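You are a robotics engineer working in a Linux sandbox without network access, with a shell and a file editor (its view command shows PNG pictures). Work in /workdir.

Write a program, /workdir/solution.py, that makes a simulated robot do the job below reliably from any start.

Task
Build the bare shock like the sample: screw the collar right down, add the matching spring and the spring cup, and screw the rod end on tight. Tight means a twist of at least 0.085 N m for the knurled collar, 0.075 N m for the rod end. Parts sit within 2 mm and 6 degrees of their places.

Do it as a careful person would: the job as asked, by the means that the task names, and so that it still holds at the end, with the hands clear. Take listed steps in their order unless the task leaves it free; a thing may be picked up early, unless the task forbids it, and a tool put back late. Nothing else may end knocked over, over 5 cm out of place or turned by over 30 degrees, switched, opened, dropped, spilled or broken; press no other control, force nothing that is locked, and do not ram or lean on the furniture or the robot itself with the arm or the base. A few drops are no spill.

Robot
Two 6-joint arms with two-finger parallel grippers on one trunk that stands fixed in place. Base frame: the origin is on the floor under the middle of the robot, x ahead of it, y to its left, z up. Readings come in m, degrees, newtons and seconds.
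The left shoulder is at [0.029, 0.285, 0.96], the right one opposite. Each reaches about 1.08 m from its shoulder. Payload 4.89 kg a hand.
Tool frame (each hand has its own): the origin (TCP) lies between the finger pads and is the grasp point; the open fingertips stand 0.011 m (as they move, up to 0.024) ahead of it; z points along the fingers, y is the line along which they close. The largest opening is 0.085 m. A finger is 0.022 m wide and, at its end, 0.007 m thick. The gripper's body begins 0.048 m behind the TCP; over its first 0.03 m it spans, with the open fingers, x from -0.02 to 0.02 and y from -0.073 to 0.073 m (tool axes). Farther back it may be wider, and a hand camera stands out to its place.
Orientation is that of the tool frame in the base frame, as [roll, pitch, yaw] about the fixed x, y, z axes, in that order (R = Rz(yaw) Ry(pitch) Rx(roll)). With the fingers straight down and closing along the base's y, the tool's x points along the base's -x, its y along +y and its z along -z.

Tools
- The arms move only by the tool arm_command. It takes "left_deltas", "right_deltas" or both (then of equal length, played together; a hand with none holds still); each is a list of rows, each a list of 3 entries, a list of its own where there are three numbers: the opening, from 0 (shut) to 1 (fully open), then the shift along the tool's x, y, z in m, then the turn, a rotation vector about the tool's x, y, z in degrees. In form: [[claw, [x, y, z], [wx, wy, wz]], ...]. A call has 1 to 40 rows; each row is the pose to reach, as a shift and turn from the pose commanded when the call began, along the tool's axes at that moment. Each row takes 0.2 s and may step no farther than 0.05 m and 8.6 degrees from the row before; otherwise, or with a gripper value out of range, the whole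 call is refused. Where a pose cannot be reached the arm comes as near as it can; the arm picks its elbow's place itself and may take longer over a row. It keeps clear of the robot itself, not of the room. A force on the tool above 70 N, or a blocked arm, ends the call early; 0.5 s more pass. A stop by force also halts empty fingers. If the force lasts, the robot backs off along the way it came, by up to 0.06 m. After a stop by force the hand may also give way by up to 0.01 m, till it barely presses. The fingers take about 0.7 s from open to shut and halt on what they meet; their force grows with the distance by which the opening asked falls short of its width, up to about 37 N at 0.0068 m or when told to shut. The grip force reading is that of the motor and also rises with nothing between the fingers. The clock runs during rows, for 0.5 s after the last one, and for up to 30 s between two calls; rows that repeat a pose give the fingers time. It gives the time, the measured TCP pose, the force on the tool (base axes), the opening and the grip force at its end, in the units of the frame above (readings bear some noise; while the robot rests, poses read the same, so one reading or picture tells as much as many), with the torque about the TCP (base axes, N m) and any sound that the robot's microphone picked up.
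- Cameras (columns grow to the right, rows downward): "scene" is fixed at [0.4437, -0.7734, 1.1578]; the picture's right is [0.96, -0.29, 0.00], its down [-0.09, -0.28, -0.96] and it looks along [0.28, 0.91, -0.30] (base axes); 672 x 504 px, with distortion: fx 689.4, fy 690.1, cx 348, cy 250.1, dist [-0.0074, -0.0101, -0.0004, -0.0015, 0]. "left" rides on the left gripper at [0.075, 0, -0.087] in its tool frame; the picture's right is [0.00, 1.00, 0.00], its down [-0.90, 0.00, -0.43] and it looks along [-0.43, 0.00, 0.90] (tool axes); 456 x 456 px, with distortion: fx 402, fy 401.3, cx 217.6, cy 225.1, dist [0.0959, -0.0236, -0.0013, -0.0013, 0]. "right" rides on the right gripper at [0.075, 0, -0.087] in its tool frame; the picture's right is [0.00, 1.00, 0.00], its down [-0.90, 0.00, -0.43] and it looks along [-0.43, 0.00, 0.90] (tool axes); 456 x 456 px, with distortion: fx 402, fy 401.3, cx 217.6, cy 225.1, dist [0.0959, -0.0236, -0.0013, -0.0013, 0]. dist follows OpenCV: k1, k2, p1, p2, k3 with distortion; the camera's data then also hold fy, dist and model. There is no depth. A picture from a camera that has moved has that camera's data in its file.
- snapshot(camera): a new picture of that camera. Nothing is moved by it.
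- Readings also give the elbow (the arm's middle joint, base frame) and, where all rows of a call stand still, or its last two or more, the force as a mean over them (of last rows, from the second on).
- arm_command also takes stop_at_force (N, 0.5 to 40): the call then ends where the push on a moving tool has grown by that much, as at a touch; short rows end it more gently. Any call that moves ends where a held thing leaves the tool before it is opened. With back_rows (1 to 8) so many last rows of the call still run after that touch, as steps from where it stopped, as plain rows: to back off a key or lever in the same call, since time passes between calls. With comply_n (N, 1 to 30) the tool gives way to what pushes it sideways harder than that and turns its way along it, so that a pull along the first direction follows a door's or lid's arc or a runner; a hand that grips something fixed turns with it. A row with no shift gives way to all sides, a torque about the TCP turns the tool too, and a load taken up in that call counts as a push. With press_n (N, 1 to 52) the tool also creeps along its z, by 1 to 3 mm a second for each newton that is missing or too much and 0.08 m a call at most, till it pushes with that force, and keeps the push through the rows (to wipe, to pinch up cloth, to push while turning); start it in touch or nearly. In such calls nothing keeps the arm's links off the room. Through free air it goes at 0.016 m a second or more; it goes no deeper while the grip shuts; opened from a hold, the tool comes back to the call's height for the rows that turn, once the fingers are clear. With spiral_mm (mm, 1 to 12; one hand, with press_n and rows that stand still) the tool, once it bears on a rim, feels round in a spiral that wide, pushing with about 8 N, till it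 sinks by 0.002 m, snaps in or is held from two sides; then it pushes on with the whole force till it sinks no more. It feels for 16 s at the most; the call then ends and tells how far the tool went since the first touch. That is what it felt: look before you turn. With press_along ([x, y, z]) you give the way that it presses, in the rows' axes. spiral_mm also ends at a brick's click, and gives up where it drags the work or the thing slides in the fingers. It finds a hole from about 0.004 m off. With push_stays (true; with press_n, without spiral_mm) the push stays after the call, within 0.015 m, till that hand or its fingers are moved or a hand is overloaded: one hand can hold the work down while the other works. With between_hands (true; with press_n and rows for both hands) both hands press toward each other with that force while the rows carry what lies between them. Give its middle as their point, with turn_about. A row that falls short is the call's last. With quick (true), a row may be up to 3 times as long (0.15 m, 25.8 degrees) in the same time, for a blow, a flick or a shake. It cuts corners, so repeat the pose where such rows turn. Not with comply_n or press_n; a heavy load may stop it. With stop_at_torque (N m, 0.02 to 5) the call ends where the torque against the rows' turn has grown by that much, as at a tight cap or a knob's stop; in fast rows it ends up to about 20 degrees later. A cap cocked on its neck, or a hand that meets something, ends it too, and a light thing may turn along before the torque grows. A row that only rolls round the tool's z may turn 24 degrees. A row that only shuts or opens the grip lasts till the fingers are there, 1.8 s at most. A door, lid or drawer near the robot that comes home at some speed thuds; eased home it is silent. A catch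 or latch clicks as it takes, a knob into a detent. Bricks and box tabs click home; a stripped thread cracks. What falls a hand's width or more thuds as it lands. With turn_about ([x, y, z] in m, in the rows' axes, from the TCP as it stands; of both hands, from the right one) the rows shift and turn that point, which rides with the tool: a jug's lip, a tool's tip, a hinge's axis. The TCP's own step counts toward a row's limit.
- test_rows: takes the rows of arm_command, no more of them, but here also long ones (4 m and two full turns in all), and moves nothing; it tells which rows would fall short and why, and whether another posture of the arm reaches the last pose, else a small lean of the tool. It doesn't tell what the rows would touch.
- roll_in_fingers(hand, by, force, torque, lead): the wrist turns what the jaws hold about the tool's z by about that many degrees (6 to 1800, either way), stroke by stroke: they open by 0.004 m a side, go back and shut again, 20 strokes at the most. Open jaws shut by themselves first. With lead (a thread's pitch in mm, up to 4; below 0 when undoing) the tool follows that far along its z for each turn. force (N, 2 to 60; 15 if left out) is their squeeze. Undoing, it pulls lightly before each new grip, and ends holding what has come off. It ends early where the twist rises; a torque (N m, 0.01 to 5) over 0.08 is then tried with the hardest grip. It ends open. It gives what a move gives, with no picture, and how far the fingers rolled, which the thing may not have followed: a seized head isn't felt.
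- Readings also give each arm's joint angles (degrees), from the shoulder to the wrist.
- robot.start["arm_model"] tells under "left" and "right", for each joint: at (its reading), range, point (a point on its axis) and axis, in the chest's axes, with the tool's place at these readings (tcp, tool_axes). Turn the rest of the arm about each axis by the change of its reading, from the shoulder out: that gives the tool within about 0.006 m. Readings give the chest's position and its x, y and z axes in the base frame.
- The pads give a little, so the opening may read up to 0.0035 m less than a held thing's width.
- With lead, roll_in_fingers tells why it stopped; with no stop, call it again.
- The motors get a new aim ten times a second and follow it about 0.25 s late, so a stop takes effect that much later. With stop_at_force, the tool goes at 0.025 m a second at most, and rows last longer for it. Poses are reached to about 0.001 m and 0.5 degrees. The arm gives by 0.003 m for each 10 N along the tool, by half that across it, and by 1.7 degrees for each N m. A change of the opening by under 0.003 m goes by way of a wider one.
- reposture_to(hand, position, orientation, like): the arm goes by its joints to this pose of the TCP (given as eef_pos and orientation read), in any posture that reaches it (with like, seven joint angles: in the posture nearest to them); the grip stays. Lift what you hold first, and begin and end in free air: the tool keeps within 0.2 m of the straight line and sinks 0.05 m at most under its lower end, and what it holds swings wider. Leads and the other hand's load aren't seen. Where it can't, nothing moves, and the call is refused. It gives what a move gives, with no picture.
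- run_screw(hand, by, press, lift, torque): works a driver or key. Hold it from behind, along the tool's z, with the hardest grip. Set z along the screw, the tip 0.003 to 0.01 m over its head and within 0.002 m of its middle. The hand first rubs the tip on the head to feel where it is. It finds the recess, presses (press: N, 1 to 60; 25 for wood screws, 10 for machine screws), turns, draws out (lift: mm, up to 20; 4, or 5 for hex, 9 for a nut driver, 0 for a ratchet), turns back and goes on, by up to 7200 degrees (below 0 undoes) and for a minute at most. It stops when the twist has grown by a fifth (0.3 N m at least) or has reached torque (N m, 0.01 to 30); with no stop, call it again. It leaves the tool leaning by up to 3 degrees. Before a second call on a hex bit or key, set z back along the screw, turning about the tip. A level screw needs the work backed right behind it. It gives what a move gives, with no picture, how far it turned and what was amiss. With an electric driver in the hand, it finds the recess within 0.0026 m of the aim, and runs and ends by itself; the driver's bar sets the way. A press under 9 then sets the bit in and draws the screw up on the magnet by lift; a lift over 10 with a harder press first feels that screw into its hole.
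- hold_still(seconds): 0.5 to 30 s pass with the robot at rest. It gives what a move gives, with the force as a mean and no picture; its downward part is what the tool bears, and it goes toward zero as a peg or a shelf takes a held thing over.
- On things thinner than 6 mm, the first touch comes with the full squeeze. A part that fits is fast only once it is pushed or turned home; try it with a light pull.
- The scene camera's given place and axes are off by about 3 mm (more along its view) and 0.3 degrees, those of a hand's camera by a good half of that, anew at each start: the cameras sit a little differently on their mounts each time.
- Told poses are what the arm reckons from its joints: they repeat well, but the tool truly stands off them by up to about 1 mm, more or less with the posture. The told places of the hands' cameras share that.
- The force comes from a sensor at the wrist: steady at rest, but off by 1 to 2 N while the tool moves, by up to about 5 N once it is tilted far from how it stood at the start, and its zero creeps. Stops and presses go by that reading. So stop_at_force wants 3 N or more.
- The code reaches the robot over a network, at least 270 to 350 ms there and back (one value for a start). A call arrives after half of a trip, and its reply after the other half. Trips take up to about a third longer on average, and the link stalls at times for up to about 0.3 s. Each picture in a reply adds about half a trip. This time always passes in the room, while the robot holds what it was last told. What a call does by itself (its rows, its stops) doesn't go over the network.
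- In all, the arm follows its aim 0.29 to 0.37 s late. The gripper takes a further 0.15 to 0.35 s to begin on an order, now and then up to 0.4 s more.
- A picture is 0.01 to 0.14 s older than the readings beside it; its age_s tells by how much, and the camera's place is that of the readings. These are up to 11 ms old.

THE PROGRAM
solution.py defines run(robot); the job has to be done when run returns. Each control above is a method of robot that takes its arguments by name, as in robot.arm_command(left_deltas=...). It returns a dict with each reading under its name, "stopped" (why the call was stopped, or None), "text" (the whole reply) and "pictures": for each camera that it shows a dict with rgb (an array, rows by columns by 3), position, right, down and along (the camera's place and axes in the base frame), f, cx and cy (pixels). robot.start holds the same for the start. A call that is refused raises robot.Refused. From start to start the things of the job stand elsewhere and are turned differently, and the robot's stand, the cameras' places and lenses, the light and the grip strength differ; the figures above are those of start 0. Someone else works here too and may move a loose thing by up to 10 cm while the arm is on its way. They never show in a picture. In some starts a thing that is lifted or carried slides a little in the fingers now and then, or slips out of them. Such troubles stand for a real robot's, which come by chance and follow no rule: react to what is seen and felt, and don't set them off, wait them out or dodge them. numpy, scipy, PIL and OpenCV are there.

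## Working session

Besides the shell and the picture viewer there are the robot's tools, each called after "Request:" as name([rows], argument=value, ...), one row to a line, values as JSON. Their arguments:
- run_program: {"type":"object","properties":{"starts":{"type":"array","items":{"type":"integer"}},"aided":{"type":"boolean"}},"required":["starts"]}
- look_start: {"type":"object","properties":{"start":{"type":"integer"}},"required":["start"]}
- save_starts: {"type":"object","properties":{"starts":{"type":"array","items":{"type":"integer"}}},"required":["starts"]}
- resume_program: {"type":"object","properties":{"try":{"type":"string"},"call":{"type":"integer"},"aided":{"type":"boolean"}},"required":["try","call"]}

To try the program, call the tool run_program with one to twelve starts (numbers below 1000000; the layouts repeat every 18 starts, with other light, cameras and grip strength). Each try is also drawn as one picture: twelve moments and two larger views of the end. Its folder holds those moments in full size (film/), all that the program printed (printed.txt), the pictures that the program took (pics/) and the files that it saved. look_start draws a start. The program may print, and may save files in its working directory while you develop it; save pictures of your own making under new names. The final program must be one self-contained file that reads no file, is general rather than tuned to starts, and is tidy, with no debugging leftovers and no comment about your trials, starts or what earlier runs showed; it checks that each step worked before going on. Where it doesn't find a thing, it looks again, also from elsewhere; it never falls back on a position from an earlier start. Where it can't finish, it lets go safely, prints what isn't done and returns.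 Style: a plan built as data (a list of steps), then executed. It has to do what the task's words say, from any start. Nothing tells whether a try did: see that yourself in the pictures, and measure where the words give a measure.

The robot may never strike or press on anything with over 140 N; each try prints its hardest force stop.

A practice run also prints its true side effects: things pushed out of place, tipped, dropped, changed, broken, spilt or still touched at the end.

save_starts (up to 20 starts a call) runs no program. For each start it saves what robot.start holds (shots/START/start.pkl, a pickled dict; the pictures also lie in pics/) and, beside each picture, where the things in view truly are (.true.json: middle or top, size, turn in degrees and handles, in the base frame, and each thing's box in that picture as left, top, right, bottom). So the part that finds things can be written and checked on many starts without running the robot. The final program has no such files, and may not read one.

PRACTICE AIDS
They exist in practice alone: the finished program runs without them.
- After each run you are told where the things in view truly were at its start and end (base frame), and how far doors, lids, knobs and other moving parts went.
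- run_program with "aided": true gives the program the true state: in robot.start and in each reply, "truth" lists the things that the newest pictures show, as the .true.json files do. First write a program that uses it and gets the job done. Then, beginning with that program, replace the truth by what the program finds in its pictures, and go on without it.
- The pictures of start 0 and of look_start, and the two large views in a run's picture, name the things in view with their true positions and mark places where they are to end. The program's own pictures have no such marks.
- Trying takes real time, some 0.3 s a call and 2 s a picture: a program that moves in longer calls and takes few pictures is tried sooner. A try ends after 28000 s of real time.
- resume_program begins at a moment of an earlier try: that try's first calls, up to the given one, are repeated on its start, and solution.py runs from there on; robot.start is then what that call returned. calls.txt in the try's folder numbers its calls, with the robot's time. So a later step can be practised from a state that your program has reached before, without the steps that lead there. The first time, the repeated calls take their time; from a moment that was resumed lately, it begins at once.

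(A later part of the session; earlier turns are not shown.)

```bash
cd /workdir; md5sum solution.py; ls runs | tail -15; ls runs/029_start122; ls runs/029_start122/pics | tail -5; cat runs/029_start122/printed.txt
```

```text
9cb84353f5eccd5b58212388563b6910  solution.py
027_start85
027_start92
028_start102
028_start108
028_start112
029_start114
029_start115
029_start116
029_start117
029_start118
029_start119
029_start120
029_start121
029_start122
029_start123
calls.txt
film
film.png
pics
printed.txt
solution.py
173_right.png
175_right.json
175_right.png
264_right.json
264_right.png
The collar is down and tight: 0.214 N m after 4.0 turns.
The rod end is down and tight: 0.168 N m after 6.5 turns.
The shock is built.
```

View /workdir/runs/029_start122/film.png

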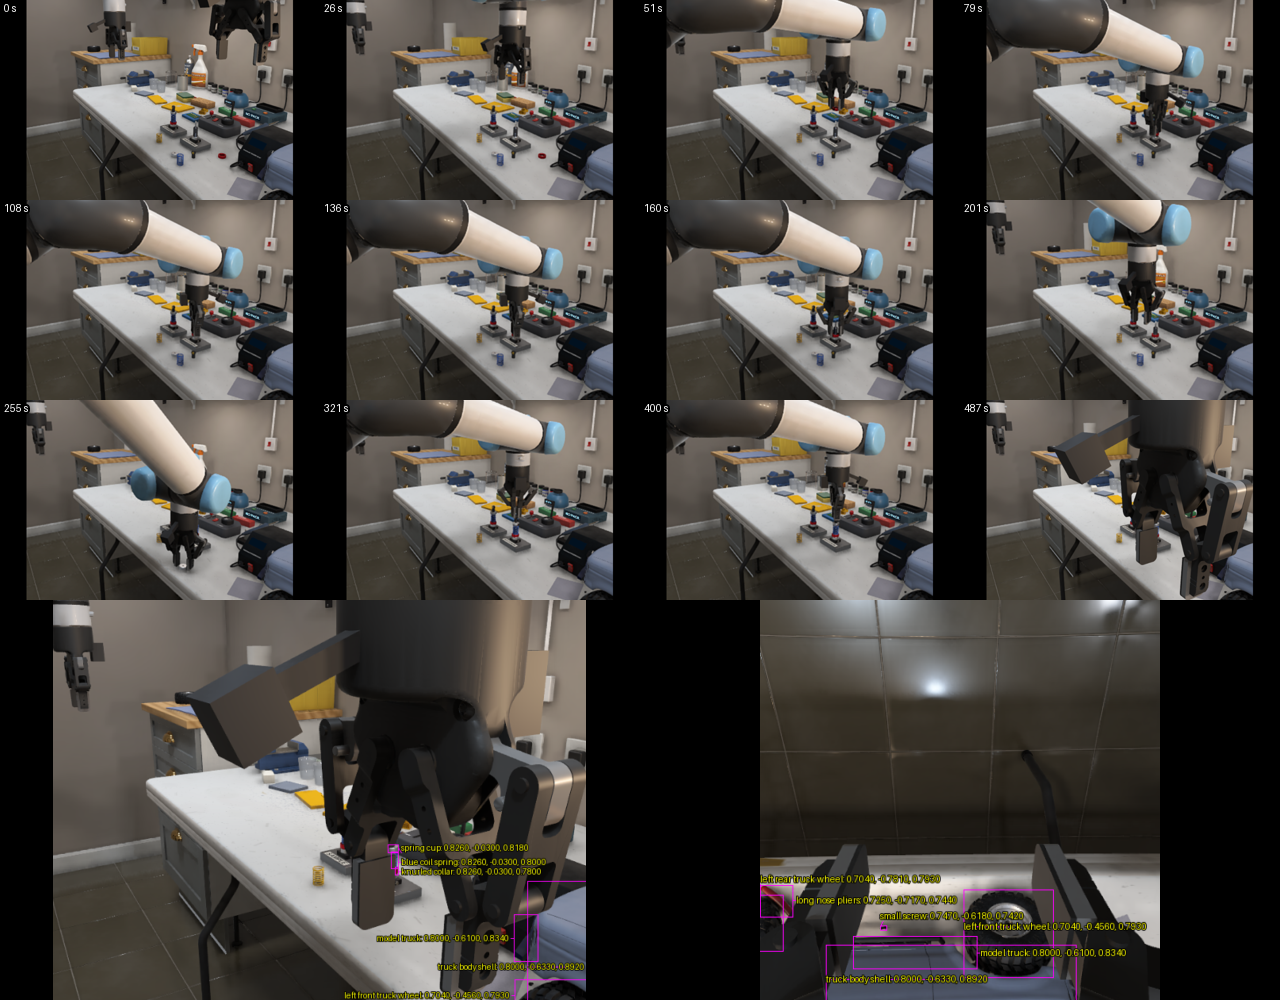

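```bash
cd /workdir; python3 -c "
from PIL import Image
im=Image.open('runs/029_start122/pics/264_right.png'); im=im.resize((912,912),Image.LANCZOS); im.save('/tmp/last122.png')
"; tail -12 runs/029_start122/calls.txt | cut -c1-220
```

```text
212 464.9 s arm_command
213 466.2 s arm_command
214 467.6 s arm_command
215 469.0 s arm_command
216 470.4 s arm_command
217 471.7 s arm_command
218 474.0 s arm_command
219 476.6 s arm_command
220 478.2 s arm_command
221 481.6 s arm_command
222 481.9 s snapshot
223 487.0 s arm_command
```

View /tmp/last122.png

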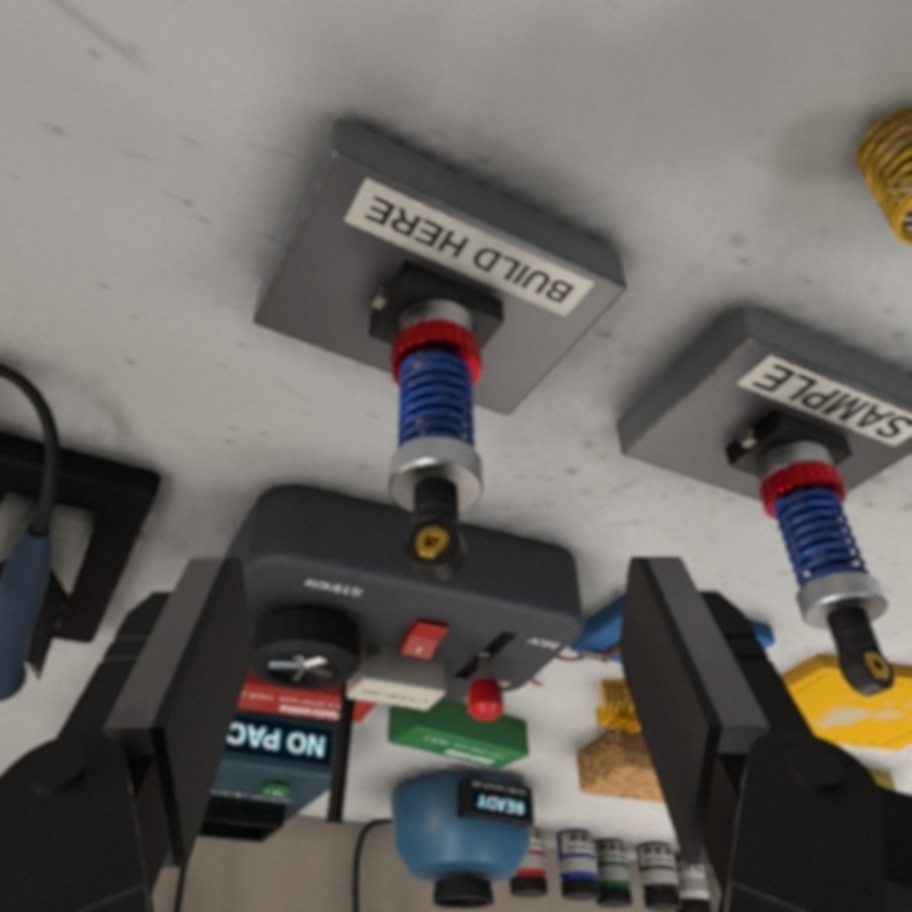

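View /workdir/runs/029_start117/film.png

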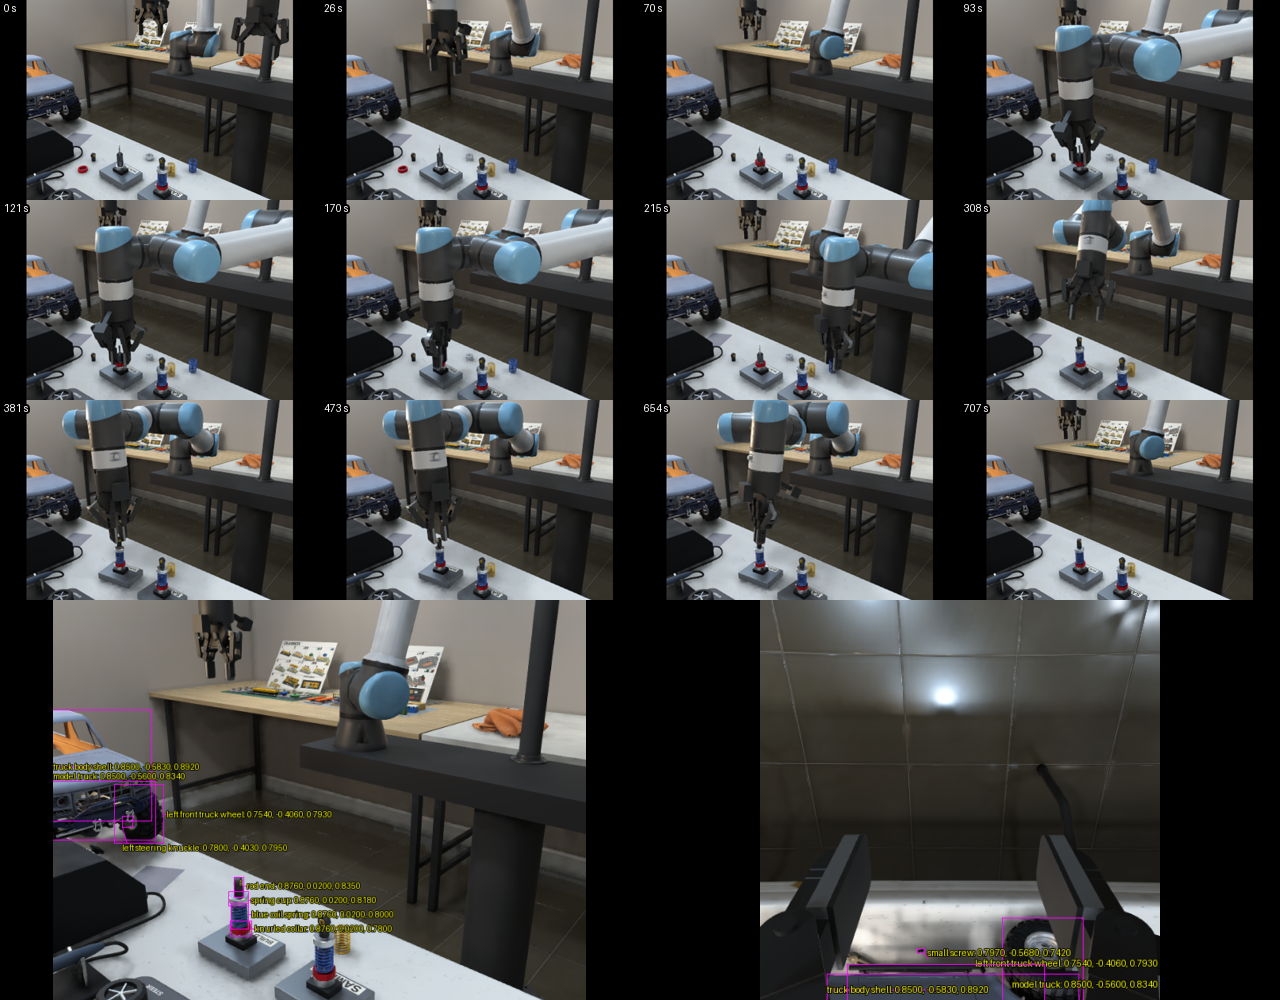

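Request:
run_program(starts=[124,125,126,127,128,129,130,131,132,133], aided=false)

```text
start 124: the program ran to its end; ended at 733 s after 330 calls; force stops 0; side effects: none; picture: runs/030_start124/film.png
truly, at the start (base frame, m): blue coil spring middle [0.772, 0.012, 0.756], turned -79.0 degrees; spring cup middle [0.893, -0.099, 0.745], turned -95.0 degrees; knurled collar middle [0.804, -0.086, 0.744], turned -107.0 degrees; rod end middle [0.735, -0.099, 0.752], turned 19.0 degrees; left tow shackle middle [0.822, -0.31, 0.827], turned to 0.0 degrees (shut 0.0, open 100.0); left front truck wheel middle [0.754, -0.406, 0.793], turned to 0.0 degrees (shut 0.0, open 360.0); yellow coil spring middle [0.787, 0.108, 0.756], turned -20.0 degrees; left steering knuckle middle [0.78, -0.403, 0.795], turned to 0.0 degrees (shut -14.0, open 14.0); right tow shackle middle [0.878, -0.31, 0.827], turned to 0.0 degrees (shut 0.0, open 100.0); tie rod middle [0.838, -0.373, 0.806], slid to 0.0 (shut -0.008, open 0.008)
truly, at the end (base frame, m): blue coil spring middle [0.877, 0.019, 0.8], turned -80.0 degrees; spring cup middle [0.876, 0.019, 0.818], turned -171.0 degrees; knurled collar middle [0.876, 0.019, 0.78], turned -105.0 degrees; rod end middle [0.876, 0.019, 0.835], turned -136.0 degrees; left front truck wheel middle [0.754, -0.406, 0.793], turned to 0.0 degrees (shut 0.0, open 360.0); left steering knuckle middle [0.78, -0.403, 0.795], turned to 0.0 degrees (shut -14.0, open 14.0); truck body shell middle [0.85, -0.583, 0.892], turned -90.0 degrees; left rear truck wheel middle [0.754, -0.731, 0.793], turned to 0.0 degrees (shut 0.0, open 360.0); small screw middle [0.797, -0.568, 0.742], turned -70.0 degrees; model truck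 middle [0.85, -0.559, 0.834], turned -90.0 degrees
truly, parts that move: left tow shackle turns from 0 (shut) to 100 (open) degrees: 0 at the start, 0 to 0 on the way, 0 at the end; left front truck wheel turns from 0 (shut) to 360 (open) degrees: 0 at the start, 0 to 0 on the way, 0 at the end; left steering knuckle turns from -14 (shut) to 14 (open) degrees: 0 at the start, 0 to 0 on the way, 0 at the end; right tow shackle turns from 0 (shut) to 100 (open) degrees: 0 at the start, 0 to 0 on the way, 0 at the end; tie rod slides from -8 (shut) to 8 (open) mm: 0 at the start, 0 to 0 on the way, 0 at the end; left rear truck wheel turns from 0 (shut) to 360 (open) degrees: 0 at the start, 0 to 0 on the way, 0 at the end; temperature dial turns from 0 (shut) to 240 (open) degrees: 0 at the start, 0 to 0 on the way, 0 at the end; throttle lever slides from -22 (shut) to 22 (open) mm: -0 at the start, -0 to -0 on the way, -0 at the end
The collar is down and tight: 0.283 N m after 4.0 turns.
The rod end is down and tight: 0.186 N m after 6.5 turns.
The shock is built.

start 125: the program ran to its end; ended at 805 s after 391 calls; force stops 0; side effects: none; picture: runs/030_start125/film.png
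truly, at the start (base frame, m): blue coil spring middle [0.829, -0.041, 0.756], turned -167.0 degrees; spring cup middle [0.805, -0.103, 0.745], turned 62.0 degrees; knurled collar middle [0.868, -0.132, 0.744], turned -87.0 degrees; rod end middle [0.86, -0.078, 0.752], turned 78.0 degrees; left tow shackle middle [0.872, -0.36, 0.827], turned to 0.0 degrees (shut 0.0, open 100.0); left front truck wheel middle [0.804, -0.456, 0.793], turned to 0.0 degrees (shut 0.0, open 360.0); left steering knuckle middle [0.83, -0.453, 0.795], turned to 0.0 degrees (shut -14.0, open 14.0); tie rod middle [0.888, -0.424, 0.806], slid to 0.0 (shut -0.008, open 0.008); right tow shackle middle [0.928, -0.36, 0.827], turned to 0.0 degrees (shut 0.0, open 100.0); yellow coil spring middle [0.837, 0.058, 0.756], turned -20.0 degrees
truly, at the end (base frame, m): blue coil spring middle [0.927, -0.03, 0.8], turned -148.0 degrees; spring cup middle [0.926, -0.03, 0.818], turned 49.0 degrees; knurled collar middle [0.926, -0.03, 0.78], turned -120.0 degrees; rod end middle [0.926, -0.03, 0.835], turned -132.0 degrees; left front truck wheel middle [0.804, -0.456, 0.793], turned to 0.0 degrees (shut 0.0, open 360.0); left steering knuckle middle [0.83, -0.453, 0.795], turned to 0.0 degrees (shut -14.0, open 14.0)
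truly, parts that move: left tow shackle turns from 0 (shut) to 100 (open) degrees: 0 at the start, 0 to 0 on the way, 0 at the end; left front truck wheel turns from 0 (shut) to 360 (open) degrees: 0 at the start, 0 to 0 on the way, 0 at the end; left steering knuckle turns from -14 (shut) to 14 (open) degrees: 0 at the start, 0 to 0 on the way, 0 at the end; tie rod slides from -8 (shut) to 8 (open) mm: 0 at the start, 0 to 0 on the way, 0 at the end; right tow shackle turns from 0 (shut) to 100 (open) degrees: 0 at the start, 0 to 0 on the way, 0 at the end; steering wheel turns from -35 (shut) to 35 (open) degrees: -0 at the start, -0 to -0 on the way, -0 at the end; throttle lever slides from -22 (shut) to 22 (open) mm: -0 at the start, -0 to -0 on the way, -0 at the end; transmitter power switch turns from -12 (shut) to 12 (open) degrees: -12 at the start, -12 to -12 on the way, -12 at the end
The collar is down and tight: 0.179 N m after 4.1 turns.
The rod end is down and tight: 0.173 N m after 6.4 turns.
The shock is built.

start 126: the program ran to its end; ended at 504 s after 241 calls; force stops 0; side effects: none; picture: runs/030_start126/film.png
truly, at the start (base frame, m): blue coil spring middle [0.749, -0.038, 0.756], turned -113.0 degrees; spring cup middle [0.715, -0.083, 0.745], turned -104.0 degrees; knurled collar middle [0.851, -0.107, 0.744], turned -81.0 degrees; rod end middle [0.749, -0.149, 0.752], turned 161.0 degrees; left tow shackle middle [0.772, -0.36, 0.827], turned to 0.0 degrees (shut 0.0, open 100.0); left front truck wheel middle [0.704, -0.456, 0.793], turned to 0.0 degrees (shut 0.0, open 360.0); left steering knuckle middle [0.73, -0.453, 0.795], turned to 0.0 degrees (shut -14.0, open 14.0); tie rod middle [0.788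, -0.424, 0.806], slid to 0.0 (shut -0.008, open 0.008); right tow shackle middle [0.828, -0.36, 0.827], turned to 0.0 degrees (shut 0.0, open 100.0); yellow coil spring middle [0.737, 0.058, 0.756], turned -20.0 degrees; temperature dial middle [0.862, -0.302, 0.816], turned to 0.0 degrees (shut 0.0, open 240.0); model truck middle [0.8, -0.61, 0.834], turned -90.0 degrees; sandpaper sheet middle [0.783, -0.296, 0.741], its own corners [[0.806, -0.244, 0.74], [0.727, -0.287, 0.74], [0.76, -0.348, 0.74], [0.839, -0.306, 0.74]], 100% lying open; truck body shell middle [0.8, -0.633, 0.892], turned -90.0 degrees; sample shock middle [0.826, 0.105, 0.794], turned -90.0 degrees; battery pack middle [0.778, -0.64, 0.834], turned -90.0 degrees
truly, at the end (base frame, m): blue coil spring middle [0.826, -0.029, 0.8], turned -118.0 degrees; spring cup middle [0.825, -0.029, 0.818], turned -157.0 degrees; knurled collar middle [0.825, -0.03, 0.78], turned -151.0 degrees; rod end middle [0.825, -0.03, 0.835], turned 74.0 degrees; left front truck wheel middle [0.704, -0.456, 0.793], turned to 0.0 degrees (shut 0.0, open 360.0); left steering knuckle middle [0.73, -0.453, 0.795], turned to 0.0 degrees (shut -14.0, open 14.0); truck body shell middle [0.8, -0.633, 0.892], turned -90.0 degrees; model truck middle [0.8, -0.61, 0.834], turned -90.0 degrees; left tow shackle middle [0.772, -0.36, 0.827], turned to 0.0 degrees (shut 0.0, open 100.0); tie rod middle [0.788, -0.424, 0.806], slid to 0.0 (shut -0.008, open 0.008); small screw middle [0.747, -0.618, 0.742], turned -70.0 degrees; left rear truck wheel middle [0.704, -0.781, 0.793], turned to 0.0 degrees (shut 0.0, open 360.0); long nose pliers middle [0.725, -0.717, 0.744], turned -90.0 degrees
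truly, parts that move: left tow shackle turns from 0 (shut) to 100 (open) degrees: 0 at the start, 0 to 0 on the way, 0 at the end; left front truck wheel turns from 0 (shut) to 360 (open) degrees: 0 at the start, 0 to 0 on the way, 0 at the end; left steering knuckle turns from -14 (shut) to 14 (open) degrees: 0 at the start, 0 to 0 on the way, 0 at the end; tie rod slides from -8 (shut) to 8 (open) mm: 0 at the start, 0 to 0 on the way, 0 at the end; right tow shackle turns from 0 (shut) to 100 (open) degrees: 0 at the start, 0 to 0 on the way, 0 at the end; temperature dial turns from 0 (shut) to 240 (open) degrees: 0 at the start, 0 to 0 on the way, 0 at the end; soldering station switch turns from -12 (shut) to 12 (open) degrees: -12 at the start, -12 to -12 on the way, -12 at the end; left rear truck wheel turns from 0 (shut) to 360 (open) degrees: 0 at the start, 0 to 0 on the way, 0 at the end
The collar is down and tight: 0.155 N m after 4.1 turns.
put the spring cup on: the spring cup is not between the fingers
The rod end is down and tight: 0.132 N m after 6.4 turns.
The shock is built.

start 127: the program ran to its end; ended at 450 s after 224 calls; force stops 0; side effects: none; picture: runs/030_start127/film.png
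truly, at the start (base frame, m): blue coil spring middle [0.765, -0.052, 0.756], turned 178.0 degrees; spring cup middle [0.729, 0.045, 0.745], turned -133.0 degrees; knurled collar middle [0.795, -0.143, 0.744], turned -127.0 degrees; rod end middle [0.802, -0.012, 0.752], turned -166.0 degrees; yellow coil spring middle [0.787, 0.058, 0.756], turned -20.0 degrees; left tow shackle middle [0.822, -0.36, 0.827], turned to 0.0 degrees (shut 0.0, open 100.0); left front truck wheel middle [0.754, -0.456, 0.793], turned to 0.0 degrees (shut 0.0, open 360.0); left steering knuckle middle [0.78, -0.453, 0.795], turned to 0.0 degrees (shut -14.0, open 14.0); sample shock middle [0.876, 0.105, 0.794], turned -90.0 degrees
truly, at the end (base frame, m): blue coil spring middle [0.876, -0.033, 0.8], turned 171.0 degrees; spring cup middle [0.876, -0.033, 0.818], turned -148.0 degrees; knurled collar middle [0.876, -0.033, 0.78], turned -126.0 degrees; rod end middle [0.876, -0.033, 0.835], turned 43.0 degrees; left front truck wheel middle [0.754, -0.456, 0.793], turned to 0.0 degrees (shut 0.0, open 360.0); left steering knuckle middle [0.78, -0.453, 0.795], turned to 0.0 degrees (shut -14.0, open 14.0); truck body shell middle [0.85, -0.633, 0.892], turned -90.0 degrees
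truly, parts that move: left tow shackle turns from 0 (shut) to 100 (open) degrees: 0 at the start, 0 to 0 on the way, 0 at the end; left front truck wheel turns from 0 (shut) to 360 (open) degrees: 0 at the start, 0 to 0 on the way, 0 at the end; left steering knuckle turns from -14 (shut) to 14 (open) degrees: 0 at the start, 0 to 0 on the way, 0 at the end; steering wheel turns from -35 (shut) to 35 (open) degrees: -0 at the start, -0 to -0 on the way, -0 at the end; throttle lever slides from -22 (shut) to 22 (open) mm: -0 at the start, -0 to -0 on the way, -0 at the end; transmitter power switch turns from -12 (shut) to 12 (open) degrees: -12 at the start, -12 to -12 on the way, -12 at the end; soldering station switch turns from -12 (shut) to 12 (open) degrees: -12 at the start, -12 to -12 on the way, -12 at the end; temperature dial turns from 0 (shut) to 240 (open) degrees: 0 at the start, 0 to 0 on the way, 0 at the end
The collar is down and tight: 0.225 N m after 4.1 turns.
The rod end is down and tight: 0.166 N m after 6.5 turns.
The shock is built.

start 128: the program ran to its end; ended at 507 s after 229 calls; force stops 0; side effects: none; picture: runs/030_start128/film.png
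truly, at the start (base frame, m): blue coil spring middle [0.804, 0.09, 0.756], turned 35.0 degrees; spring cup middle [0.769, 0.003, 0.745], turned -84.0 degrees; knurled collar middle [0.894, -0.047, 0.744], turned 153.0 degrees; rod end middle [0.807, -0.011, 0.752], turned 110.0 degrees; left tow shackle middle [0.822, -0.26, 0.827], turned to 0.0 degrees (shut 0.0, open 100.0); left front truck wheel middle [0.754, -0.356, 0.793], turned to 0.0 degrees (shut 0.0, open 360.0); left steering knuckle middle [0.78, -0.353, 0.795], turned to 0.0 degrees (shut -14.0, open 14.0); tie rod middle [0.838, -0.324, 0.806], slid to 0.0 (shut -0.008, open 0.008); right tow shackle middle [0.878, -0.26, 0.827], turned to 0.0 degrees (shut 0.0, open 100.0); sandpaper sheet middle [0.833, -0.196, 0.741], its own corners [[0.856, -0.144, 0.74], [0.777, -0.187, 0.74], [0.81, -0.248, 0.74], [0.889, -0.206, 0.74]], 100% lying open; temperature dial middle [0.912, -0.202, 0.816], turned to 0.0 degrees (shut 0.0, open 240.0); soldering station switch middle [0.894, -0.154, 0.762], turned to -12.0 degrees (shut -12.0, open 12.0); right steering knuckle middle [0.92, -0.353, 0.795], turned to 0.0 degrees (shut -14.0, open 14.0); model truck middle [0.85, -0.51, 0.834], turned -90.0 degrees; yellow coil spring middle [0.787, 0.158, 0.756], turned -20.0 degrees; right front truck wheel middle [0.946, -0.356, 0.793], turned to 0.0 degrees (shut 0.0, open 360.0)
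truly, at the end (base frame, m): blue coil spring middle [0.877, 0.069, 0.8], turned 17.0 degrees; spring cup middle [0.877, 0.069, 0.818], turned -84.0 degrees; knurled collar middle [0.877, 0.07, 0.78], turned -129.0 degrees; rod end middle [0.877, 0.07, 0.835], turned 17.0 degrees; left rear truck wheel middle [0.754, -0.681, 0.793], turned to 0.0 degrees (shut 0.0, open 360.0); left front truck wheel middle [0.754, -0.356, 0.793], turned to 0.0 degrees (shut 0.0, open 360.0); truck body shell middle [0.85, -0.533, 0.892], turned -90.0 degrees; battery pack middle [0.828, -0.54, 0.834], turned -90.0 degrees; left steering knuckle middle [0.78, -0.353, 0.795], turned to 0.0 degrees (shut -14.0, open 14.0); long nose pliers middle [0.776, -0.617, 0.744], turned -90.0 degrees; small screw middle [0.797, -0.518, 0.742], turned -70.0 degrees
truly, parts that move: left tow shackle turns from 0 (shut) to 100 (open) degrees: 0 at the start, 0 to 0 on the way, 0 at the end; left front truck wheel turns from 0 (shut) to 360 (open) degrees: 0 at the start, 0 to 0 on the way, 0 at the end; left steering knuckle turns from -14 (shut) to 14 (open) degrees: 0 at the start, 0 to 0 on the way, 0 at the end; tie rod slides from -8 (shut) to 8 (open) mm: 0 at the start, 0 to 0 on the way, 0 at the end; right tow shackle turns from 0 (shut) to 100 (open) degrees: 0 at the start, 0 to 0 on the way, 0 at the end; temperature dial turns from 0 (shut) to 240 (open) degrees: 0 at the start, 0 to 0 on the way, 0 at the end; soldering station switch turns from -12 (shut) to 12 (open) degrees: -12 at the start, -12 to -12 on the way, -12 at the end; right steering knuckle turns from -14 (shut) to 14 (open) degrees: 0 at the start, 0 to 0 on the way, 0 at the end
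The collar is down and tight: 0.178 N m after 4.0 turns.
The rod end is down and tight: 0.161 N m after 6.4 turns.
The shock is built.

start 129: the program ran to its end; ended at 476 s after 223 calls; force stops 0; side effects: none; picture: runs/030_start129/film.png
truly, at the start (base frame, m): blue coil spring middle [0.727, 0.11, 0.756], turned -9.0 degrees; spring cup middle [0.695, -0.084, 0.745], turned 21.0 degrees; knurled collar middle [0.798, -0.146, 0.744], turned -117.0 degrees; rod end middle [0.702, -0.048, 0.752], turned 5.0 degrees; yellow coil spring middle [0.737, 0.058, 0.756], turned -20.0 degrees; sample shock middle [0.826, 0.105, 0.794], turned -90.0 degrees; left tow shackle middle [0.772, -0.36, 0.827], turned to 0.0 degrees (shut 0.0, open 100.0); shock stand middle [0.826, -0.03, 0.785], turned -90.0 degrees; left front truck wheel middle [0.704, -0.456, 0.793], turned to 0.0 degrees (shut 0.0, open 360.0); lamp board jig middle [0.985, 0.19, 0.749], turned -90.0 degrees; right tow shackle middle [0.828, -0.36, 0.827], turned to 0.0 degrees (shut 0.0, open 100.0); throttle lever middle [0.99, 0.079, 0.796], slid to -0.0 (shut -0.022, open 0.022); sandpaper sheet middle [0.783, -0.296, 0.741], its own corners [[0.806, -0.244, 0.74], [0.727, -0.287, 0.74], [0.76, -0.348, 0.74], [0.839, -0.306, 0.74]], 100% lying open; transmitter power switch middle [0.978, 0.042, 0.78], turned to -12.0 degrees (shut -12.0, open 12.0)
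truly, at the end (base frame, m): blue coil spring middle [0.827, -0.03, 0.8], turned 66.0 degrees; spring cup middle [0.827, -0.03, 0.818], turned -31.0 degrees; knurled collar middle [0.827, -0.03, 0.78], turned -67.0 degrees; rod end middle [0.827, -0.03, 0.835], turned -126.0 degrees; left front truck wheel middle [0.704, -0.456, 0.793], turned to 0.0 degrees (shut 0.0, open 360.0); truck body shell middle [0.8, -0.633, 0.892], turned -90.0 degrees; model truck middle [0.8, -0.61, 0.834], turned -90.0 degrees; small screw middle [0.747, -0.618, 0.742], turned -70.0 degrees; left rear truck wheel middle [0.704, -0.781, 0.793], turned to 0.0 degrees (shut 0.0, open 360.0); long nose pliers middle [0.725, -0.717, 0.744], turned -90.0 degrees
truly, parts that move: left tow shackle turns from 0 (shut) to 100 (open) degrees: 0 at the start, 0 to 0 on the way, 0 at the end; left front truck wheel turns from 0 (shut) to 360 (open) degrees: 0 at the start, 0 to 0 on the way, 0 at the end; right tow shackle turns from 0 (shut) to 100 (open) degrees: 0 at the start, 0 to 0 on the way, 0 at the end; throttle lever slides from -22 (shut) to 22 (open) mm: -0 at the start, -0 to -0 on the way, -0 at the end; transmitter power switch turns from -12 (shut) to 12 (open) degrees: -12 at the start, -12 to -12 on the way, -12 at the end; left rear truck wheel turns from 0 (shut) to 360 (open) degrees: 0 at the start, 0 to 0 on the way, 0 at the end; steering wheel turns from -35 (shut) to 35 (open) degrees: -0 at the start, -0 to -0 on the way, -0 at the end; soldering station switch turns from -12 (shut) to 12 (open) degrees: -12 at the start, -12 to -12 on the way, -12 at the end
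The collar is down and tight: 0.139 N m after 4.0 turns.
The rod end is down and tight: 0.153 N m after 6.5 turns.
The shock is built.

start 130: the program ran to its end; ended at 475 s after 226 calls; force stops 0; side effects: none; picture: runs/030_start130/film.png
truly, at the start (base frame, m): blue coil spring middle [0.783, 0.086, 0.756], turned -70.0 degrees; spring cup middle [0.765, 0.01, 0.745], turned -160.0 degrees; knurled collar middle [0.91, -0.046, 0.744], turned -60.0 degrees; rod end middle [0.81, -0.034, 0.752], turned 144.0 degrees; left tow shackle middle [0.822, -0.26, 0.827], turned to 0.0 degrees (shut 0.0, open 100.0); left front truck wheel middle [0.754, -0.356, 0.793], turned to 0.0 degrees (shut 0.0, open 360.0); left steering knuckle middle [0.78, -0.353, 0.795], turned to 0.0 degrees (shut -14.0, open 14.0); tie rod middle [0.838, -0.324, 0.806], slid to 0.0 (shut -0.008, open 0.008); right tow shackle middle [0.878, -0.26, 0.827], turned to 0.0 degrees (shut 0.0, open 100.0); sandpaper sheet middle [0.833, -0.196, 0.741], its own corners [[0.856, -0.144, 0.74], [0.777, -0.187, 0.74], [0.81, -0.248, 0.74], [0.889, -0.206, 0.74]], 100% lying open; temperature dial middle [0.912, -0.202, 0.816], turned to 0.0 degrees (shut 0.0, open 240.0); soldering station switch middle [0.894, -0.154, 0.762], turned to -12.0 degrees (shut -12.0, open 12.0); yellow coil spring middle [0.787, 0.158, 0.756], turned -20.0 degrees; model truck middle [0.85, -0.51, 0.834], turned -90.0 degrees; right steering knuckle middle [0.92, -0.353, 0.795], turned to 0.0 degrees (shut -14.0, open 14.0); truck body shell middle [0.85, -0.533, 0.892], turned -90.0 degrees
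truly, at the end (base frame, m): blue coil spring middle [0.877, 0.069, 0.8], turned -74.0 degrees; spring cup middle [0.877, 0.07, 0.818], turned -160.0 degrees; knurled collar middle [0.877, 0.07, 0.78], turned -117.0 degrees; rod end middle [0.877, 0.07, 0.835], turned 17.0 degrees; left rear truck wheel middle [0.754, -0.681, 0.793], turned to 0.0 degrees (shut 0.0, open 360.0); left front truck wheel middle [0.754, -0.356, 0.793], turned to 0.0 degrees (shut 0.0, open 360.0); truck body shell middle [0.85, -0.533, 0.892], turned -90.0 degrees; long nose pliers middle [0.776, -0.617, 0.744], turned -90.0 degrees; left steering knuckle middle [0.78, -0.353, 0.795], turned to 0.0 degrees (shut -14.0, open 14.0); small screw middle [0.797, -0.518, 0.742], turned -70.0 degrees
truly, parts that move: left tow shackle turns from 0 (shut) to 100 (open) degrees: 0 at the start, 0 to 0 on the way, 0 at the end; left front truck wheel turns from 0 (shut) to 360 (open) degrees: 0 at the start, 0 to 0 on the way, 0 at the end; left steering knuckle turns from -14 (shut) to 14 (open) degrees: 0 at the start, 0 to 0 on the way, 0 at the end; tie rod slides from -8 (shut) to 8 (open) mm: 0 at the start, 0 to 0 on the way, 0 at the end; right tow shackle turns from 0 (shut) to 100 (open) degrees: 0 at the start, 0 to 0 on the way, 0 at the end; temperature dial turns from 0 (shut) to 240 (open) degrees: 0 at the start, 0 to 0 on the way, 0 at the end; soldering station switch turns from -12 (shut) to 12 (open) degrees: -12 at the start, -12 to -12 on the way, -12 at the end; right steering knuckle turns from -14 (shut) to 14 (open) degrees: 0 at the start, 0 to 0 on the way, 0 at the end
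The collar is down and tight: 0.308 N m after 4.0 turns.
The rod end is down and tight: 0.137 N m after 6.4 turns.
The shock is built.

start 131: the program ran to its end; ended at 725 s after 336 calls; force stops 0; side effects: none; picture: runs/030_start131/film.png
truly, at the start (base frame, m): blue coil spring middle [0.741, -0.037, 0.756], turned 150.0 degrees; spring cup middle [0.796, 0.049, 0.745], turned 41.0 degrees; knurled collar middle [0.821, -0.099, 0.744], turned -103.0 degrees; rod end middle [0.89, -0.095, 0.752], turned 134.0 degrees; left tow shackle middle [0.822, -0.31, 0.827], turned to 0.0 degrees (shut 0.0, open 100.0); left front truck wheel middle [0.754, -0.406, 0.793], turned to 0.0 degrees (shut 0.0, open 360.0); left steering knuckle middle [0.78, -0.403, 0.795], turned to 0.0 degrees (shut -14.0, open 14.0); right tow shackle middle [0.878, -0.31, 0.827], turned to 0.0 degrees (shut 0.0, open 100.0); tie rod middle [0.838, -0.374, 0.806], slid to 0.0 (shut -0.008, open 0.008); temperature dial middle [0.912, -0.252, 0.816], turned to 0.0 degrees (shut 0.0, open 240.0); sandpaper sheet middle [0.833, -0.246, 0.741], its own corners [[0.856, -0.194, 0.74], [0.777, -0.237, 0.74], [0.81, -0.298, 0.74], [0.889, -0.256, 0.74]], 100% lying open; right steering knuckle middle [0.92, -0.403, 0.795], turned to 0.0 degrees (shut -14.0, open 14.0); model truck middle [0.85, -0.56, 0.834], turned -90.0 degrees; soldering station switch middle [0.894, -0.204, 0.762], turned to -12.0 degrees (shut -12.0, open 12.0); yellow coil spring middle [0.787, 0.108, 0.756], turned -20.0 degrees; right front truck wheel middle [0.946, -0.406, 0.793], turned to 0.0 degrees (shut 0.0, open 360.0)
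truly, at the end (base frame, m): blue coil spring middle [0.876, 0.02, 0.8], turned 155.0 degrees; spring cup middle [0.876, 0.02, 0.818], turned 49.0 degrees; knurled collar middle [0.876, 0.02, 0.78], turned -99.0 degrees; rod end middle [0.876, 0.02, 0.835], turned 51.0 degrees; left front truck wheel middle [0.754, -0.406, 0.793], turned to 0.0 degrees (shut 0.0, open 360.0); left steering knuckle middle [0.78, -0.403, 0.795], turned to 0.0 degrees (shut -14.0, open 14.0); truck body shell middle [0.85, -0.583, 0.892], turned -90.0 degrees; left rear truck wheel middle [0.754, -0.731, 0.793], turned to 0.0 degrees (shut 0.0, open 360.0)
truly, parts that move: left tow shackle turns from 0 (shut) to 100 (open) degrees: 0 at the start, 0 to 0 on the way, 0 at the end; left front truck wheel turns from 0 (shut) to 360 (open) degrees: 0 at the start, 0 to 0 on the way, 0 at the end; left steering knuckle turns from -14 (shut) to 14 (open) degrees: 0 at the start, 0 to 0 on the way, 0 at the end; right tow shackle turns from 0 (shut) to 100 (open) degrees: 0 at the start, 0 to 0 on the way, 0 at the end; tie rod slides from -8 (shut) to 8 (open) mm: 0 at the start, 0 to 0 on the way, 0 at the end; temperature dial turns from 0 (shut) to 240 (open) degrees: 0 at the start, 0 to 0 on the way, 0 at the end; right steering knuckle turns from -14 (shut) to 14 (open) degrees: 0 at the start, 0 to 0 on the way, 0 at the end; soldering station switch turns from -12 (shut) to 12 (open) degrees: -12 at the start, -12 to -12 on the way, -12 at the end
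The collar is down and tight: 0.227 N m after 4.0 turns.
The rod end is down and tight: 0.178 N m after 6.4 turns.
The shock is built.

start 132: the program ran to its end; ended at 925 s after 427 calls; force stops 0; side effects: none; picture: runs/030_start132/film.png
truly, at the start (base frame, m): blue coil spring middle [0.79, 0.072, 0.756], turned 161.0 degrees; spring cup middle [0.851, 0.015, 0.745], turned -106.0 degrees; knurled collar middle [0.824, -0.04, 0.744], turned -161.0 degrees; rod end middle [0.813, 0.0, 0.752], turned 116.0 degrees; yellow coil spring middle [0.837, 0.058, 0.756], turned -20.0 degrees; left tow shackle middle [0.872, -0.36, 0.827], turned to 0.0 degrees (shut 0.0, open 100.0); left front truck wheel middle [0.804, -0.456, 0.793], turned to 0.0 degrees (shut 0.0, open 360.0); sample shock middle [0.926, 0.105, 0.794], turned -90.0 degrees; right tow shackle middle [0.928, -0.36, 0.827], turned to 0.0 degrees (shut 0.0, open 100.0); sandpaper sheet middle [0.883, -0.296, 0.741], its own corners [[0.906, -0.244, 0.74], [0.827, -0.287, 0.74], [0.86, -0.348, 0.74], [0.939, -0.306, 0.74]], 100% lying open; temperature dial middle [0.962, -0.302, 0.816], turned to 0.0 degrees (shut 0.0, open 240.0); shock stand middle [0.926, -0.03, 0.785], turned -90.0 degrees; soldering station switch middle [0.944, -0.254, 0.762], turned to -12.0 degrees (shut -12.0, open 12.0)
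truly, at the end (base frame, m): blue coil spring middle [0.928, -0.03, 0.8], turned 158.0 degrees; spring cup middle [0.928, -0.03, 0.818], turned -157.0 degrees; knurled collar middle [0.928, -0.03, 0.78], turned -118.0 degrees; rod end middle [0.928, -0.03, 0.835], turned -155.0 degrees; left front truck wheel middle [0.804, -0.456, 0.793], turned to 0.0 degrees (shut 0.0, open 360.0)
truly, parts that move: left tow shackle turns from 0 (shut) to 100 (open) degrees: 0 at the start, 0 to 0 on the way, 0 at the end; left front truck wheel turns from 0 (shut) to 360 (open) degrees: 0 at the start, 0 to 0 on the way, 0 at the end; right tow shackle turns from 0 (shut) to 100 (open) degrees: 0 at the start, 0 to 0 on the way, 0 at the end; temperature dial turns from 0 (shut) to 240 (open) degrees: 0 at the start, 0 to 0 on the way, 0 at the end; soldering station switch turns from -12 (shut) to 12 (open) degrees: -12 at the start, -12 to -12 on the way, -12 at the end; throttle lever slides from -22 (shut) to 22 (open) mm: -0 at the start, -0 to -0 on the way, -0 at the end; transmitter power switch turns from -12 (shut) to 12 (open) degrees: -12 at the start, -12 to -12 on the way, -12 at the end; steering wheel turns from -35 (shut) to 35 (open) degrees: -0 at the start, -0 to -0 on the way, -0 at the end
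put the collar on: the collar does not go on
The collar is down and tight: 0.229 N m after 4.1 turns.
The rod end is down and tight: 0.181 N m after 6.5 turns.
The shock is built.

start 133: the program ran to its end; ended at 494 s after 220 calls; force stops 0; side effects: none; picture: runs/030_start133/film.png
truly, at the start (base frame, m): blue coil spring middle [0.708, 0.067, 0.756], turned -77.0 degrees; spring cup middle [0.729, -0.004, 0.745], turned -169.0 degrees; knurled collar middle [0.889, -0.092, 0.744], turned 117.0 degrees; rod end middle [0.813, -0.062, 0.752], turned -109.0 degrees; left tow shackle middle [0.772, -0.31, 0.827], turned to 0.0 degrees (shut 0.0, open 100.0); sample shock middle [0.826, 0.155, 0.794], turned -90.0 degrees; yellow coil spring middle [0.737, 0.108, 0.756], turned -20.0 degrees; left front truck wheel middle [0.704, -0.406, 0.793], turned to 0.0 degrees (shut 0.0, open 360.0); right tow shackle middle [0.828, -0.31, 0.827], turned to 0.0 degrees (shut 0.0, open 100.0); sandpaper sheet middle [0.783, -0.246, 0.741], its own corners [[0.806, -0.194, 0.74], [0.727, -0.236, 0.74], [0.76, -0.298, 0.74], [0.839, -0.256, 0.74]], 100% lying open; temperature dial middle [0.862, -0.252, 0.816], turned to 0.0 degrees (shut 0.0, open 240.0); lamp board jig middle [0.985, 0.24, 0.749], turned -90.0 degrees; soldering station switch middle [0.844, -0.204, 0.762], turned to -12.0 degrees (shut -12.0, open 12.0)
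truly, at the end (base frame, m): blue coil spring middle [0.828, 0.02, 0.8], turned -86.0 degrees; spring cup middle [0.827, 0.02, 0.818], turned -175.0 degrees; knurled collar middle [0.827, 0.02, 0.78], turned 95.0 degrees; rod end middle [0.827, 0.02, 0.835], turned 77.0 degrees; left front truck wheel middle [0.704, -0.406, 0.793], turned to 0.0 degrees (shut 0.0, open 360.0); truck body shell middle [0.8, -0.583, 0.892], turned -90.0 degrees; left rear truck wheel middle [0.704, -0.731, 0.793], turned to 0.0 degrees (shut 0.0, open 360.0); model truck middle [0.8, -0.559, 0.834], turned -90.0 degrees; small screw middle [0.747, -0.568, 0.742], turned -70.0 degrees; long nose pliers middle [0.726, -0.667, 0.744], turned -90.0 degrees; long nose pliers handle middle [0.751, -0.706, 0.745], turned to 0.0 degrees (shut -4.0, open 24.0)
truly, parts that move: left tow shackle turns from 0 (shut) to 100 (open) degrees: 0 at the start, 0 to 0 on the way, 0 at the end; left front truck wheel turns from 0 (shut) to 360 (open) degrees: 0 at the start, 0 to 0 on the way, 0 at the end; right tow shackle turns from 0 (shut) to 100 (open) degrees: 0 at the start, 0 to 0 on the way, 0 at the end; temperature dial turns from 0 (shut) to 240 (open) degrees: 0 at the start, 0 to 0 on the way, 0 at the end; soldering station switch turns from -12 (shut) to 12 (open) degrees: -12 at the start, -12 to -12 on the way, -12 at the end; left rear truck wheel turns from 0 (shut) to 360 (open) degrees: 0 at the start, 0 to 0 on the way, 0 at the end; long nose pliers handle turns from -4 (shut) to 24 (open) degrees: 0 at the start, 0 to 0 on the way, 0 at the end; transmitter power switch turns from -12 (shut) to 12 (open) degrees: -12 at the start, -12 to -12 on the way, -12 at the end
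The collar is down and tight: 0.243 N m after 4.1 turns.
The rod end is down and tight: 0.133 N m after 6.4 turns.
The shock is built.
```

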